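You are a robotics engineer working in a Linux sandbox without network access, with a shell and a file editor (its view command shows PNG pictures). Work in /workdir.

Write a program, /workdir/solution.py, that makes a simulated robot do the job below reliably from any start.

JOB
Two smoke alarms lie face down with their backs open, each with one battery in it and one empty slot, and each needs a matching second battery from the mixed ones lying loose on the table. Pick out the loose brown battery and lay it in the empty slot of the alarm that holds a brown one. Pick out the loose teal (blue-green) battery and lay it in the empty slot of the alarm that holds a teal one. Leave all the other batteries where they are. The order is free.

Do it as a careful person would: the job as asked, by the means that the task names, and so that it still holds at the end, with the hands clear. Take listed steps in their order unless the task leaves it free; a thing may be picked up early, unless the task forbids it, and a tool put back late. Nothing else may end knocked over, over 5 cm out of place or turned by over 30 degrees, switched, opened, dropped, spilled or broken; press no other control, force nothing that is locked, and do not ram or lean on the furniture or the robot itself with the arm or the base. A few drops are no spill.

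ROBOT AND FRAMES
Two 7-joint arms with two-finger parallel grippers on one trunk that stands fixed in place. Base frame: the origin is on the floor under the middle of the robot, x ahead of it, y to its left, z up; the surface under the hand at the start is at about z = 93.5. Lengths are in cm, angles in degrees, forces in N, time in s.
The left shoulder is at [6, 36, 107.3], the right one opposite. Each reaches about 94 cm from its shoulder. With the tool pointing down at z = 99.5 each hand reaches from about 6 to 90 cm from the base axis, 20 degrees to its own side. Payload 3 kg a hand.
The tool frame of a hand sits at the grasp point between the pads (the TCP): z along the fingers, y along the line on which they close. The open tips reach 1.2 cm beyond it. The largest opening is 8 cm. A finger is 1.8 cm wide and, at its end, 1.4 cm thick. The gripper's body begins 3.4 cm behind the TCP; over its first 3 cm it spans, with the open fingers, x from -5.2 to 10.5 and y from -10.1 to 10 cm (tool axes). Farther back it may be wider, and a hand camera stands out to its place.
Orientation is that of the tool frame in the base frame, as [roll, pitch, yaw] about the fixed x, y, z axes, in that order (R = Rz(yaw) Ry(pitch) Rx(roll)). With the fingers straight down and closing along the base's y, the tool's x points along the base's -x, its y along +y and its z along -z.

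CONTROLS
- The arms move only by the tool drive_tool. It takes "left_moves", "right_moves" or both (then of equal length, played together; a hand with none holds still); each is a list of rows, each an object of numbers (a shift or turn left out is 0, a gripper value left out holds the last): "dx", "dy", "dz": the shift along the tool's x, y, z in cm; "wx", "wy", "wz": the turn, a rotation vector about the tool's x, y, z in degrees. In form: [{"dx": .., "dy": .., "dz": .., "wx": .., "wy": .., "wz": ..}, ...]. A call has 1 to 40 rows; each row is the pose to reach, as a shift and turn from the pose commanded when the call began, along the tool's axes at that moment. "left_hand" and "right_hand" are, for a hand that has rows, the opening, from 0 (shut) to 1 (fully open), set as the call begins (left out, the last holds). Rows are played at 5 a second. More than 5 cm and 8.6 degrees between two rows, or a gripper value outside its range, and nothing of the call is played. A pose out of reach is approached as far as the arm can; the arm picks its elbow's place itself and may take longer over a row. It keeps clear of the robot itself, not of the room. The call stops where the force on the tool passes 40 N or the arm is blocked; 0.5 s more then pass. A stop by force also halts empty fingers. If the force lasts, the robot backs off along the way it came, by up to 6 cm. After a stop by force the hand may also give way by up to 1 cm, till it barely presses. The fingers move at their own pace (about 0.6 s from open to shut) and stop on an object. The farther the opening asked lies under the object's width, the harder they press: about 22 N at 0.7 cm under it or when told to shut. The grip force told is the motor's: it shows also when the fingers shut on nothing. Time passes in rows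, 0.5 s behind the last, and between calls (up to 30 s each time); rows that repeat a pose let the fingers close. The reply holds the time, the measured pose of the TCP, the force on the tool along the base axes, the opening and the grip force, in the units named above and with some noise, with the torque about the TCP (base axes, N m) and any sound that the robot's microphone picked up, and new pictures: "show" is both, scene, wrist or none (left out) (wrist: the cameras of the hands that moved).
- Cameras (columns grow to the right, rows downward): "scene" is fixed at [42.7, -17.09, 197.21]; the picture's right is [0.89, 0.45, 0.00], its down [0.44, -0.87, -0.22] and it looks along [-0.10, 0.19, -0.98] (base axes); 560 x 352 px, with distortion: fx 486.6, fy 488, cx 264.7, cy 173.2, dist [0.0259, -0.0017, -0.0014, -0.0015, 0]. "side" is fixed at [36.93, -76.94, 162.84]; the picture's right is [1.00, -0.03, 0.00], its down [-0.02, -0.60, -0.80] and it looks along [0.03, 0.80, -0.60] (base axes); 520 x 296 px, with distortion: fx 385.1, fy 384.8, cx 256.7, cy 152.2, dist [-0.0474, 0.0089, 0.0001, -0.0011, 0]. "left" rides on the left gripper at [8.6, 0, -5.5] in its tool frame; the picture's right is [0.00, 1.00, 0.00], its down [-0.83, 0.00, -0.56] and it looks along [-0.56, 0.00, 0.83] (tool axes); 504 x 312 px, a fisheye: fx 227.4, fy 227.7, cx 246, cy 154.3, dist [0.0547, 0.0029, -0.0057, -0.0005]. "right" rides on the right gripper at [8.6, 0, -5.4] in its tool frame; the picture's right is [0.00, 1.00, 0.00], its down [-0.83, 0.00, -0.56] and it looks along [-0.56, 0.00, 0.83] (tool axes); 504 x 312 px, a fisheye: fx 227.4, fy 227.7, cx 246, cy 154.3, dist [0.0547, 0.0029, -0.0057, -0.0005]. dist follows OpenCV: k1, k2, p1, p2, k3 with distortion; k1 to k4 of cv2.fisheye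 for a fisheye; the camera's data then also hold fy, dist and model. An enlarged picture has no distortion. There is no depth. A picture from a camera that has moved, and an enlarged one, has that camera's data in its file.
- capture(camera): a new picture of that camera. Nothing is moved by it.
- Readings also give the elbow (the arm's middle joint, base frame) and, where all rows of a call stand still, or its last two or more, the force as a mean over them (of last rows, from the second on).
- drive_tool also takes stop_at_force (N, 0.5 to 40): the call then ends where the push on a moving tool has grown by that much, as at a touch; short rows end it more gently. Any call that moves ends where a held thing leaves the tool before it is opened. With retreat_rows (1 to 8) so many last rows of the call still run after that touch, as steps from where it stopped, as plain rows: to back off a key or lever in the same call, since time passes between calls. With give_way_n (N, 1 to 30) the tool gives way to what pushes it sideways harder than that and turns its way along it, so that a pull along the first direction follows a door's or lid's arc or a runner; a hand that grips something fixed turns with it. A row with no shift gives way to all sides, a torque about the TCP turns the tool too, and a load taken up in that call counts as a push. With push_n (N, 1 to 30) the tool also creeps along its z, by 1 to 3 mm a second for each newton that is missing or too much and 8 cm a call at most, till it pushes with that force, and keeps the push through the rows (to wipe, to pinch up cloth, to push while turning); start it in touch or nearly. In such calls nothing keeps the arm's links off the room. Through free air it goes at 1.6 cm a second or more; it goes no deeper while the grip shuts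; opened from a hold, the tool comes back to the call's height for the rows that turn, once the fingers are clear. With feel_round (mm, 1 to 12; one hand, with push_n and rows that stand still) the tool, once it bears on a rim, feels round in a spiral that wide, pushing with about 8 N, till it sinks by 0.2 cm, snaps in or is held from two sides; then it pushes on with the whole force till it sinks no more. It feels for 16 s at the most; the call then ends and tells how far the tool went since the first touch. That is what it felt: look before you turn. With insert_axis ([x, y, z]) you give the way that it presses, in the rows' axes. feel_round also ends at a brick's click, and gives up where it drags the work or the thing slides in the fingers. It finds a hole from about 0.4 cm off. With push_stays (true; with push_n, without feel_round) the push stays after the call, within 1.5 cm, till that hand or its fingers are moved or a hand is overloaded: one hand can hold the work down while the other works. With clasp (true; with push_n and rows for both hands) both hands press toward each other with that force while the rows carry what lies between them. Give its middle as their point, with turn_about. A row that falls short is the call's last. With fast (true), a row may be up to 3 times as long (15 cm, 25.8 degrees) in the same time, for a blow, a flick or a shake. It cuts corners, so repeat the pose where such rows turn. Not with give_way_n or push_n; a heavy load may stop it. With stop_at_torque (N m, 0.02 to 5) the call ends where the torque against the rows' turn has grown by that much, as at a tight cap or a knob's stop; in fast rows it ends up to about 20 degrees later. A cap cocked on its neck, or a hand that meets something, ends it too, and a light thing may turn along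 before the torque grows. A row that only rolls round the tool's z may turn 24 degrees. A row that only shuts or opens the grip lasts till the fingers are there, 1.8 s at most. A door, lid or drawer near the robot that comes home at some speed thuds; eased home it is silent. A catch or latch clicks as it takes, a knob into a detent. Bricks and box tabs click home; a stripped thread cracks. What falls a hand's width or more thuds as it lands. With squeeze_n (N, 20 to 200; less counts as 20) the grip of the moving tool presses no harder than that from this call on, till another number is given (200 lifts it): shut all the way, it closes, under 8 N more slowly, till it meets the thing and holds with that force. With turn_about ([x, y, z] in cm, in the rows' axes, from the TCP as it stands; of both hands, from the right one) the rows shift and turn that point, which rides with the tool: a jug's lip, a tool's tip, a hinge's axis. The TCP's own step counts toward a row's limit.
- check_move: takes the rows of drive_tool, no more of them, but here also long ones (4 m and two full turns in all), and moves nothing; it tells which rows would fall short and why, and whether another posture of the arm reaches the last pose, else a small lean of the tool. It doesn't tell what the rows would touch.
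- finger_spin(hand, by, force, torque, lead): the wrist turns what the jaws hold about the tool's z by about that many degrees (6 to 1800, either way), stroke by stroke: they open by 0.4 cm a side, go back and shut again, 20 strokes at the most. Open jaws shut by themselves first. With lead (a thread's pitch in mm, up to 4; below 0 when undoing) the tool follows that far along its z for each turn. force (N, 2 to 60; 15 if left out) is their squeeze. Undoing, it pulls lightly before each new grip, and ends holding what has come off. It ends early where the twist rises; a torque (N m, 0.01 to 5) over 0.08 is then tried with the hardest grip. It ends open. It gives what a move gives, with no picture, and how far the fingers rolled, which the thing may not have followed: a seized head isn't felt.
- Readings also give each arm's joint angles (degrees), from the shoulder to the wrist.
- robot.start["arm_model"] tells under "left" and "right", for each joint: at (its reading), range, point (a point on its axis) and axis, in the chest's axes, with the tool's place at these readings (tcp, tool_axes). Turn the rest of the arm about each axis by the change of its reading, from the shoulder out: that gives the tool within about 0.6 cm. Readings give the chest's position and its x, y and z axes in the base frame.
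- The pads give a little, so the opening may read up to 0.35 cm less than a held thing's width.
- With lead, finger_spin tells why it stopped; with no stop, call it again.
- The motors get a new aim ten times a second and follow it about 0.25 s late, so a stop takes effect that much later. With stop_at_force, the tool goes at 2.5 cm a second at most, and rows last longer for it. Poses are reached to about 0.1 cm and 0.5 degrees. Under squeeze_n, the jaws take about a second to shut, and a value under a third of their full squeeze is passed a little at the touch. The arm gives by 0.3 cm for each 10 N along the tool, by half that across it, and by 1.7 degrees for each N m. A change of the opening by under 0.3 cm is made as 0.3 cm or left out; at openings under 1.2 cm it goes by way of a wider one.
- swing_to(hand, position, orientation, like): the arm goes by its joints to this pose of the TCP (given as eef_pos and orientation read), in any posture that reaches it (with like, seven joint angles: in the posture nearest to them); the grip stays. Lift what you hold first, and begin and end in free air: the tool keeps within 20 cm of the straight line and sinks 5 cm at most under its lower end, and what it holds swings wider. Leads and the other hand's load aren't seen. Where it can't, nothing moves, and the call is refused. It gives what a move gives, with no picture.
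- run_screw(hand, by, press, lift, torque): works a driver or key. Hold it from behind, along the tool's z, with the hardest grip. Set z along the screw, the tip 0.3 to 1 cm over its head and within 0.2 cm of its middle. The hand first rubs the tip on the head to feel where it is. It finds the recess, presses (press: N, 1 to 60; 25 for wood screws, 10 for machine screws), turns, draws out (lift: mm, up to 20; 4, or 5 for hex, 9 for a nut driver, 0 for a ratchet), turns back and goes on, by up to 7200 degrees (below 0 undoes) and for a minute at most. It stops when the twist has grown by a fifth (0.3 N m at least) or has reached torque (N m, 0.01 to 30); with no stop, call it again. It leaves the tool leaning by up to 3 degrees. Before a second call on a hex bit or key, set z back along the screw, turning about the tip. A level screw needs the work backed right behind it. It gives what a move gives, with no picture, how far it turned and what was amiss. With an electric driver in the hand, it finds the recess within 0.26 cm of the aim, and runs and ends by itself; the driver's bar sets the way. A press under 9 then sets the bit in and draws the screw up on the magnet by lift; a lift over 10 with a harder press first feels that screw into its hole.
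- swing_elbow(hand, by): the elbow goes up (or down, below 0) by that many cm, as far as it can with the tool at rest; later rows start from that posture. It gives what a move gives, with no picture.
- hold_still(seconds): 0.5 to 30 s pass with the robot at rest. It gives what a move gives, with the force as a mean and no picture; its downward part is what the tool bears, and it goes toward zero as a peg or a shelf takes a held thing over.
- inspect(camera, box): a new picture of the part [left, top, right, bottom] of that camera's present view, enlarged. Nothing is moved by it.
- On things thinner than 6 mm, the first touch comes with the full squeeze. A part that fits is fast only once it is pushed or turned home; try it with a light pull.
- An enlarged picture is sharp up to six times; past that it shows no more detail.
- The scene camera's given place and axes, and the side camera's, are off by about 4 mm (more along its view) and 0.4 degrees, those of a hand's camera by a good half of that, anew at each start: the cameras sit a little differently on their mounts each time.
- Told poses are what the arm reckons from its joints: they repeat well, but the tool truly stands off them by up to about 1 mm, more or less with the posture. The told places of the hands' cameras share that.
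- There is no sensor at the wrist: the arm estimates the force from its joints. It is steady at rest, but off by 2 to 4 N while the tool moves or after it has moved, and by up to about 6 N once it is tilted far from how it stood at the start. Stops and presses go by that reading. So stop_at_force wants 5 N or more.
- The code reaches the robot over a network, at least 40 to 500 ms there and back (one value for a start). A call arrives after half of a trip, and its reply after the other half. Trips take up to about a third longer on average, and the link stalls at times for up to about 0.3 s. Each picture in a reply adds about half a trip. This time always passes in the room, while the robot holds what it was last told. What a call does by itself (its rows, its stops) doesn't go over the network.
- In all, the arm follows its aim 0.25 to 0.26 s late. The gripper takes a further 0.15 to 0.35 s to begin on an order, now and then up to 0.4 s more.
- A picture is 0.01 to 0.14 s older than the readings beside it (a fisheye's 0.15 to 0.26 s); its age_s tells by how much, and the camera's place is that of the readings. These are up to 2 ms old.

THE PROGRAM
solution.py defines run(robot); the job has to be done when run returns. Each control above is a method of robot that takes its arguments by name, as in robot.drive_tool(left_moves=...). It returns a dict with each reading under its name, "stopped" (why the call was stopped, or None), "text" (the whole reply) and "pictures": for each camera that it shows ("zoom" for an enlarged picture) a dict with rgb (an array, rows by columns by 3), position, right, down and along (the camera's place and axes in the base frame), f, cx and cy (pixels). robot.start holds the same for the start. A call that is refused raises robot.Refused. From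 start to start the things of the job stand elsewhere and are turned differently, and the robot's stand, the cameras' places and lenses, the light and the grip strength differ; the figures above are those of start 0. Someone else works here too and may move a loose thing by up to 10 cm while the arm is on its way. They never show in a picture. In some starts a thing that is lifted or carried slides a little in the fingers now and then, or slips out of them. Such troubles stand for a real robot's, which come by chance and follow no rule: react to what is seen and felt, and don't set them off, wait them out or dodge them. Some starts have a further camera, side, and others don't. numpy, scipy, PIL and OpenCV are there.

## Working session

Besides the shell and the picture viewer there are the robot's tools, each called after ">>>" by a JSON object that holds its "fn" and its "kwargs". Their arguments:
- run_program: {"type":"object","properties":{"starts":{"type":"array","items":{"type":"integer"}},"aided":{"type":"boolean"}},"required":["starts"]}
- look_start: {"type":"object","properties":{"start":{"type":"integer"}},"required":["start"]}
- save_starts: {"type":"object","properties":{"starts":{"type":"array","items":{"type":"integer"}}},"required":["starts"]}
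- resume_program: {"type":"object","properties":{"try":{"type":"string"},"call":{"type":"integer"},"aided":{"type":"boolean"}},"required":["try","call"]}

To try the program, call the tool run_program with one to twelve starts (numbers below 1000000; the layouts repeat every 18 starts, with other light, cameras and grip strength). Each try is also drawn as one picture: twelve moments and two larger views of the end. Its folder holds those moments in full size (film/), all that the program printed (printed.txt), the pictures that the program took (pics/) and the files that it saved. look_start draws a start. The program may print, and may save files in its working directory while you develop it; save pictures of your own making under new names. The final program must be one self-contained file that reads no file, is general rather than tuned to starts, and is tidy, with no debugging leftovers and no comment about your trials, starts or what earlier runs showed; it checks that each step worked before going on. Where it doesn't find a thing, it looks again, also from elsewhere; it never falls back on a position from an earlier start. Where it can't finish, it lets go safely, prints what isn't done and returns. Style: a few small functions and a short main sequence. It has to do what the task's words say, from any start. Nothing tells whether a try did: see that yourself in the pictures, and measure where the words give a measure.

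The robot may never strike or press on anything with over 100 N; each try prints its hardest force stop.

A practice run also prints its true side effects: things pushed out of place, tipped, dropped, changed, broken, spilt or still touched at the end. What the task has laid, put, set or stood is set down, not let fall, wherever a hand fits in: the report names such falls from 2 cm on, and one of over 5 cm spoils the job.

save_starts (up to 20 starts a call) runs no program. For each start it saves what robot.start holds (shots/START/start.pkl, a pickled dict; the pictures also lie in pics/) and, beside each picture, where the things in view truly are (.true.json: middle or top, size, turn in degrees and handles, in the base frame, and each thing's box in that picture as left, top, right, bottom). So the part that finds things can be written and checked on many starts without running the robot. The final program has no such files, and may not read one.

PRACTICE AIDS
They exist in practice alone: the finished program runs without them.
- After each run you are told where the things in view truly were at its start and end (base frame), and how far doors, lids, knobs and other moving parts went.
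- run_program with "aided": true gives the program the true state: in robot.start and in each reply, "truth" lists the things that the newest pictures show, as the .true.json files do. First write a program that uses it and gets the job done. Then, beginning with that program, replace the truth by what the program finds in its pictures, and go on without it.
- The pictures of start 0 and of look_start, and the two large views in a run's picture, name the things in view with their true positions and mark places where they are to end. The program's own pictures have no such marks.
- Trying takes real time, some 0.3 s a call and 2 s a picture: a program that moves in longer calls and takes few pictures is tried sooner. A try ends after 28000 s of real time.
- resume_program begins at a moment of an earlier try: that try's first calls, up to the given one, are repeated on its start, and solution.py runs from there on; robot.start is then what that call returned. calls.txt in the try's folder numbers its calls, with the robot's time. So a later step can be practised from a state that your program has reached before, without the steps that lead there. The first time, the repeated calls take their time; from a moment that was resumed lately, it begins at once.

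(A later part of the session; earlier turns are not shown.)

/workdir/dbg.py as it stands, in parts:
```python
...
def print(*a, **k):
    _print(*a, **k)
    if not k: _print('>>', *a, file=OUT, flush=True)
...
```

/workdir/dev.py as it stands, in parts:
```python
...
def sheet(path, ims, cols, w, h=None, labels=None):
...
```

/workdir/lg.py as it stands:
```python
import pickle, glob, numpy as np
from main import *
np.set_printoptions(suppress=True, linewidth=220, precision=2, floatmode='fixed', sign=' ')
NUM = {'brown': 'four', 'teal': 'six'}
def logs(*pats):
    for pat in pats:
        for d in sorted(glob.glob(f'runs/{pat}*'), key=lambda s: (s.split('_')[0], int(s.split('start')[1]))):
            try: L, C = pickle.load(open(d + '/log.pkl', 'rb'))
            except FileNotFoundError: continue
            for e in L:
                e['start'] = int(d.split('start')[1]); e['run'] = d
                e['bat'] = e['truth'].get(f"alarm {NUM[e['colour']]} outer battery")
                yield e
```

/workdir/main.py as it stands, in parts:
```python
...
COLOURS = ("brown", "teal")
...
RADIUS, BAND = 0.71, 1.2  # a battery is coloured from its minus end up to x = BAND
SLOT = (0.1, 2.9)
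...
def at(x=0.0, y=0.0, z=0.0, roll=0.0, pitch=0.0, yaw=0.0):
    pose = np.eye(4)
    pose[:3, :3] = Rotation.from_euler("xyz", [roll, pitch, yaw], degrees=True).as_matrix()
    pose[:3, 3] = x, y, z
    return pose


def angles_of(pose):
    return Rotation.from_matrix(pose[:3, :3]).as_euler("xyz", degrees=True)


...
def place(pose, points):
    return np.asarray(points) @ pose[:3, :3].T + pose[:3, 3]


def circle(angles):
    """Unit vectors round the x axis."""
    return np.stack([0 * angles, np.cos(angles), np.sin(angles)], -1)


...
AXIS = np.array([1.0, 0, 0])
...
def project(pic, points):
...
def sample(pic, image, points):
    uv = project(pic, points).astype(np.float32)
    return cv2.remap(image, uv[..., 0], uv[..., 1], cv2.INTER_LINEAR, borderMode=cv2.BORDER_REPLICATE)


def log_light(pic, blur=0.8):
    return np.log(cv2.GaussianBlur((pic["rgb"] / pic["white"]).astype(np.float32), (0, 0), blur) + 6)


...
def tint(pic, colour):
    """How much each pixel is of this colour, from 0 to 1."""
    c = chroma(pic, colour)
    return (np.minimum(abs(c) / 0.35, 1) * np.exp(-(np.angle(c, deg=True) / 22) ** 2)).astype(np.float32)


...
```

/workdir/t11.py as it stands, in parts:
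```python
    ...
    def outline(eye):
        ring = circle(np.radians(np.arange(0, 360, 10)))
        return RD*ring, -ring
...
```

View /workdir/v/weak.png

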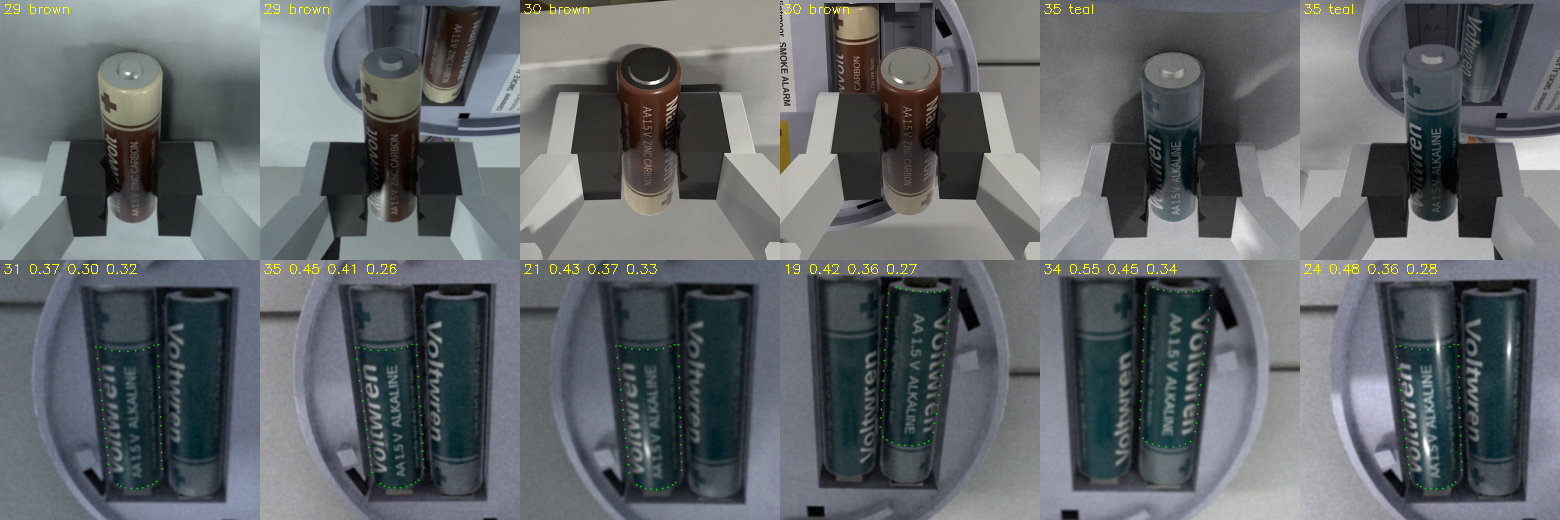

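```bash
cd /workdir && python - <<'E'
from lg import *
A=list(logs('012'))
us=np.arange(-2.7,2.75,0.05)
for colour in COLOURS:
    P=[]
    for e in A:
        if e['colour']==colour and e.get('state')=='seated' and e['cam']!='scene':
            pose=e['alarm']@at(*SLOT,-0.8); pic=e['pic']
            pts=RADIUS*circle(np.radians(np.linspace(60,120,9)))[:,None]+np.outer(us,AXIS)
            P.append([np.median(sample(pic,im,place(pose,pts)),0) for im in (tint(pic,colour),log_light(pic).min(2))])
    P=np.array(P); m=P.mean(0)
    for lo,hi in((-2.7,-2.1),(0.8,1.6),(2.2,2.7)):
        k=(us>=lo-1e-6)&(us<=hi+1e-6); print(colour,'u   ',us[k]); print(colour,'tint',m[0][k]); print(colour,'lum ',m[1][k])
E
```

```text
brown u    [-2.70 -2.65 -2.60 -2.55 -2.50 -2.45 -2.40 -2.35 -2.30 -2.25 -2.20 -2.15 -2.10]
brown tint [ 0.01  0.00  0.00  0.01  0.02  0.35  0.86  0.92  0.93  0.92  0.93  0.92  0.91]
brown lum  [ 3.39  3.20  3.20  3.59  4.05  3.83  3.56  3.59  3.45  3.42  3.41  3.43  3.45]
brown u    [ 0.80  0.85  0.90  0.95  1.00  1.05  1.10  1.15  1.20  1.25  1.30  1.35  1.40  1.45  1.50  1.55  1.60]
brown tint [ 0.76  0.74  0.78  0.86  0.92  0.93  0.94  0.96  0.93  0.76  0.44  0.22  0.18  0.18  0.11  0.04  0.02]
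brown lum  [ 3.88  3.96  3.79  3.63  3.52  3.44  3.44  3.45  3.46  3.55  3.92  4.31  4.26  4.01  4.27  4.53  4.58]
brown u    [ 2.20  2.25  2.30  2.35  2.40  2.45  2.50  2.55  2.60  2.65  2.70]
brown tint [ 0.02  0.02  0.02  0.02  0.02  0.02  0.02  0.01  0.00  0.00  0.00]
brown lum  [ 4.55  4.55  4.55  4.54  4.45  4.16  4.06  4.20  4.21  4.26  4.48]
teal u    [-2.70 -2.65 -2.60 -2.55 -2.50 -2.45 -2.40 -2.35 -2.30 -2.25 -2.20 -2.15 -2.10]
teal tint [ 0.00  0.01  0.00  0.01  0.06  0.33  0.84  0.96  0.98  0.98  0.98  0.97  0.95]
teal lum  [ 3.36  3.20  3.20  3.43  3.88  3.54  3.19  3.20  3.07  3.02  3.01  3.02  3.12]
teal u    [ 0.80  0.85  0.90  0.95  1.00  1.05  1.10  1.15  1.20  1.25  1.30  1.35  1.40  1.45  1.50  1.55  1.60]
teal tint [ 0.57  0.65  0.81  0.96  0.98  0.98  0.98  0.98  0.98  0.87  0.70  0.53  0.49  0.46  0.34  0.17  0.08]
teal lum  [ 3.73  3.74  3.50  3.26  3.05  3.05  3.08  3.11  3.14  3.27  3.50  3.71  3.67  3.63  3.77  3.95  4.00]
teal u    [ 2.20  2.25  2.30  2.35  2.40  2.45  2.50  2.55  2.60  2.65  2.70]
teal tint [ 0.06  0.06  0.05  0.04  0.03  0.01  0.00  0.00  0.00  0.00  0.00]
teal lum  [ 3.99  3.99  3.98  3.96  3.88  3.76  3.82  3.89  3.92  3.99  4.18]
```

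```bash
cd /workdir && cat > t13.py <<'E'
from lg import *
from dev import sheet
import sys
def fit2(pic, image, outline, pose, spread, b0=0.3, b1=0.04):
    rng, eye = np.random.default_rng(0), pic["pose"][:3, 3]
    px_per_cm = pic["f"] / norm(pose[:3, 3] - eye)
    mean, cov = np.zeros(6), np.eye(6)
    for blur in np.geomspace(b0, b1, 16):
        smooth = cv2.GaussianBlur(image, (0, 0), max(blur * px_per_cm / 2, 0.5))
        points, normals = outline(place(inv(pose @ at(*mean * spread)), eye))
        tries = rng.multivariate_normal(mean, cov, 500)
        shifts, turns = np.hsplit(tries * spread, 2)
        turns = Rotation.from_euler("xyz", turns, degrees=True).inv().as_matrix()
        inner, outer = (sample(pic, smooth, place(pose, (points + way * blur * normals) @ turns + shifts[:, None])) for way in (-1, 1))
        scores = np.tanh(inner - outer if image.ndim == 2 else norm(inner - outer, axis=-1)).mean(1)
        best = np.argsort(0.004 * (tries ** 2).sum(1) - scores)[:50]
        mean, cov = tries[best].mean(0), 2 * np.cov(tries[best].T) + 1e-5 * np.eye(6)
    return scores[best].mean(), pose @ at(*mean * spread)
def held_outline(eye):
    way = np.sign(eye[0])
    top, ring = circle(np.radians(np.linspace(20, 160, 16))), circle(np.radians(np.arange(0, 360, 12)))
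    limb = np.arccos(RADIUS / norm(eye[1:])); sides = circle(np.pi/2 + np.repeat([-limb, limb], 10))
    along = np.outer(np.tile(np.linspace(0.3, 2.3, 10), 2), AXIS)
    end = {1: 2.4, -1: -2.47}
    pts = [0.6 * ring + end[way] * AXIS, RADIUS * top + 1.3 * AXIS, RADIUS * top - way * 2.38 * AXIS, RADIUS * sides + along]
    return np.vstack(pts), np.vstack([ring, np.tile(AXIS, (16, 1)), top, sides])
if __name__ == '__main__':
  H=[e for e in logs('012') if 'in_hand' in e and e['stack'][-2]=='lay']
  H=[e for i,e in enumerate(H) if i%3!=1]
  rng=np.random.default_rng(0)
  for name,b0,b1,gain,gc in [('a',0.2,0.03,1.5,0),('b',0.2,0.03,1,4),('c',0.12,0.03,1,4)]:
    R=[];ims=[]
    for e in H:
        pic=e['pic']; L=log_light(pic); img=(gain*L+gc*(L-L.mean(2,keepdims=True))).astype(np.float32)
        start=e['hand']@e['in_hand']@at(rng.uniform(-.4,.4),0,rng.uniform(-.15,.15),pitch=rng.uniform(-6,6))
        sc,p=fit2(pic,img,held_outline,start,[0.4,0.03,0.2,0,6,0],b0,b1)
        b=e['bat']; d=p[:3,3]-b['centre']; a=np.radians(angles_of(p)[2])
        R.append([sc,d[0]*np.cos(a)+d[1]*np.sin(a),d[2],angles_of(p)[1]-b['tilt'],e['in_hand'][0,3]>0])
        im=pic['rgb'].astype(float); im=np.clip(im*190/np.percentile(im,97),0,255).astype(np.uint8).copy()
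        P,_=held_outline(place(inv(p),pic['pose'][:3,3]))
        for u,v in project(pic,place(p,P)): cv2.circle(im,(int(u),int(v)),2,(0,255,0),-1)
        ims.append(im[40:470,140:370])
    R=np.array(R)
    for f in(1,0):
        r=R[R[:,4]==f,:4]; print(name,f,len(r),'min %.2f'%r[:,0].min(),'med',np.median(r,0),'std',r.std(0),'max',abs(r-np.median(r,0)).max(0))
    if name=='b': sheet('v/hf.png',ims[:24],12,130,243)
E
python t13.py
```

```text
a 1 26 min 0.48 med [ 0.58 -0.24  0.21  1.05] std [ 0.04  0.19  0.11  1.84] max [ 0.11  0.81  0.36  8.45]
a 0 6 min 0.46 med [ 0.51  0.16  0.15 -2.65] std [ 0.05  0.49  0.07  2.61] max [ 0.10  1.18  0.11  6.30]
b 1 26 min 0.38 med [ 0.56 -0.22  0.22  1.09] std [ 0.05  0.12  0.10  2.33] max [  0.18   0.50   0.22  11.36]
b 0 6 min 0.43 med [ 0.48 -0.36  0.15 -5.11] std [ 0.04  0.47  0.13  3.97] max [ 0.08  0.56  0.24  5.95]
c 1 26 min 0.47 med [ 0.56 -0.23  0.22  0.90] std [ 0.04  0.09  0.09  0.66] max [ 0.09  0.23  0.21  1.28]
c 0 6 min 0.44 med [ 0.47  0.05  0.13 -2.42] std [ 0.04  0.47  0.11  2.99] max [ 0.09  0.94  0.16  5.65]
```

View /workdir/v/hf.png

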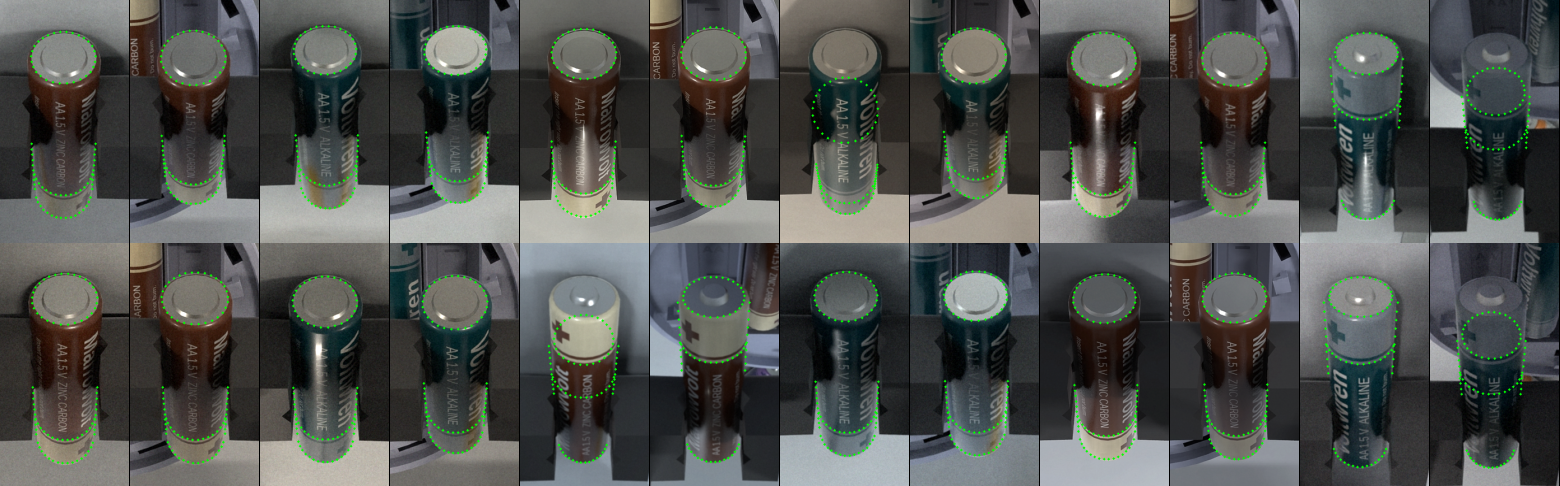

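```bash
cd /workdir && cat > t14.py <<'E'
from t13 import *
H=[e for e in logs('012') if 'in_hand' in e and e['stack'][-2]=='lay']
H=[e for i,e in enumerate(H) if i%3!=1]+[e for e in logs('013') if 'in_hand' in e]
def mk(var):
    def outline(eye):
        top = circle(np.radians(np.linspace(20, 160, 16)))
        limb = np.arccos(RADIUS / norm(eye[1:]))
        if eye[0] < 0:
            ring = circle(np.radians(np.arange(0, 360, 12))); sides = circle(np.pi/2 + np.repeat([-limb, limb], 10))
            along = np.outer(np.tile(np.linspace(0.3, 2.3, 10), 2), AXIS)
            return np.vstack([0.62*ring - 2.47*AXIS, RADIUS*top + 1.3*AXIS, RADIUS*top + 2.38*AXIS, RADIUS*sides+along]), np.vstack([ring, np.tile(AXIS,(16,1)), top, sides])
        sides = circle(np.pi/2 + np.repeat([-limb, limb], 10)); along = np.outer(np.tile(np.linspace(0.3, 2.3, 10), 2), AXIS)
        P=[RADIUS*top + 1.3*AXIS, RADIUS*top - 2.4*AXIS, RADIUS*sides+along]; N=[np.tile(AXIS,(16,1)), top, sides]
        if var>=1: P+=[-0.68*top+2.38*AXIS]; N+=[-top]
        if var>=2: P+=[0.62*top+2.4*AXIS]; N+=[top]
        return np.vstack(P),np.vstack(N)
    return outline
for name,var,b0,b1,gain,gc,gt,fl in [('n1',0,0.12,0.03,1,4,0,1),('n2',0,0.12,0.03,1,0,1.5,1),('f0',0,0.12,0.03,1,4,0,0),('f1',1,0.12,0.03,1,4,0,0),('f1t',1,0.12,0.03,1,0,1.5,0),('f2',2,0.12,0.03,1,4,0,0)]:
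    R=[];ims=[];rng=np.random.default_rng(0)
    for e in H:
        if (e['in_hand'][0,3]>0)!=fl: continue
        pic=e['pic']; L=log_light(pic); img=np.dstack([gain*L+gc*(L-L.mean(2,keepdims=True)),gt*tint(pic,e['colour'])]).astype(np.float32)
        nom=e['hand']@e['in_hand']
        start=nom@at(rng.uniform(-.4,.4),0,rng.uniform(-.15,.15),pitch=rng.uniform(-6,6))
        sc,p=fit2(pic,img,mk(var),start,[0.3,0.03,0.2,0,6,0],b0,b1)
        b=e['bat'] or dict(centre=nom[:3,3],tilt=angles_of(nom)[1]+1); d=p[:3,3]-b['centre']; a=np.radians(angles_of(p)[2])
        R.append([sc,d[0]*np.cos(a)+d[1]*np.sin(a),d[2],angles_of(p)[1]-b['tilt']])
    r=np.array(R); print(name,len(r),'min %.2f'%r[:,0].min(),'med',np.median(r,0),'std',r.std(0),'max',abs(r-np.median(r,0)).max(0),'bad',(abs(r[:,1]-np.median(r[:,1]))>.3).sum())
E
python t14.py
```

```text
n1 58 min 0.39 med [ 0.56 -0.14  0.09  0.06] std [ 0.06  0.09  0.10  1.14] max [ 0.18  0.20  0.24  4.87] bad 0
n2 58 min 0.42 med [ 0.51 -0.12  0.09 -0.16] std [ 0.05  0.08  0.10  1.14] max [ 0.13  0.21  0.22  6.73] bad 0
f0 14 min 0.57 med [ 0.60 -0.06 -0.02 -1.67] std [ 0.05  0.20  0.11  2.26] max [ 0.11  0.68  0.24  5.81] bad 2
f1 14 min 0.47 med [ 0.56  0.08  0.04 -2.10] std [ 0.05  0.13  0.10  1.79] max [ 0.09  0.39  0.24  6.21] bad 1
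f1t 14 min 0.44 med [ 0.53  0.07  0.03 -2.06] std [ 0.05  0.11  0.10  2.06] max [ 0.09  0.30  0.23  6.18] bad 1
f2 14 min 0.39 med [ 0.48 -0.01  0.02 -2.02] std [ 0.06  0.40  0.09  3.25] max [ 0.13  1.04  0.26  8.08] bad 4
```

```bash
cd /workdir && cat > t15.py <<'E'
from t13 import *
S=[e for e in logs('012','013') if e.get('state') in('seated','laid') and e['cam']!='scene']
def flip(e): return abs(angles_of(inv(e['alarm'])@e['hand'])[2])>90
P={'seated':at(*SLOT,-0.8),'laid':at(*SLOT,-0.3,pitch=12)}
for st in P:
  for fl in (0,1):
    X=[(inv(e['alarm']@P[st])@fit2(e['pic'],3*tint(e['pic'],e['colour']),battery_outline,e['alarm']@P[st],[0.2,0.1,0,0,0,1],0.3,0.06)[1])[:2,3] for e in S if e['state']==st and flip(e)==fl]
    print(st,fl,len(X),np.mean(X,0),np.std(X,0))
for du,b1 in((0.07,0.04),(0.07,0.1)):
  hyp=[at(0.1+du,2.9,-0.8),at(0.1+du,2.9,-0.55,pitch=6),at(0.1+du/2,2.9,-0.3,pitch=12),at(0.6,2.9,-0.1,pitch=-18)]
  for st in P:
    for fl in (0,1):
        R=np.array([[fit2(e['pic'],3*tint(e['pic'],e['colour']),battery_outline,e['alarm']@h,[0.04,0.08,0,0,0,1],0.2,b1)[0] for h in hyp] for e in S if e['state']==st and flip(e)==fl])
        k=0 if st=='seated' else 2
        print(du,b1,st,fl,'mean',R.mean(0),'min own %.2f'%R[:,k].min(),'min margins',(R[:,[k]]-R).min(0))
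E
time python t15.py
```

```text
seated 0 29 [ 0.11 -0.07] [ 0.02  0.03]
seated 1 7 [ 0.00 -0.05] [ 0.02  0.04]
laid 0 29 [ 0.09 -0.15] [ 0.02  0.04]
laid 1 7 [ 0.06 -0.11] [ 0.01  0.08]
0.07 0.04 seated 0 mean [ 0.58  0.46  0.35  0.28] min own 0.47 min margins [ 0.00  0.05  0.05  0.03]
0.07 0.04 seated 1 mean [ 0.50  0.34  0.35  0.32] min own 0.43 min margins [ 0.00  0.10  0.07  0.10]
0.07 0.04 laid 0 mean [ 0.46  0.60  0.68  0.43] min own 0.57 min margins [ 0.07 -0.04  0.00  0.18]
0.07 0.04 laid 1 mean [ 0.43  0.47  0.67  0.32] min own 0.62 min margins [ 0.10  0.13  0.00  0.26]
0.07 0.1 seated 0 mean [ 0.73  0.63  0.50  0.39] min own 0.60 min margins [ 0.00  0.04  0.16  0.23]
0.07 0.1 seated 1 mean [ 0.65  0.56  0.42  0.39] min own 0.55 min margins [ 0.00  0.03  0.19  0.22]
0.07 0.1 laid 0 mean [ 0.71  0.83  0.82  0.56] min own 0.66 min margins [ 0.02 -0.03  0.00  0.20]
0.07 0.1 laid 1 mean [ 0.66  0.74  0.79  0.55] min own 0.74 min margins [ 0.10  0.01  0.00  0.22]
real	0m48.888s
user	0m48.929s
sys	0m0.128s
```

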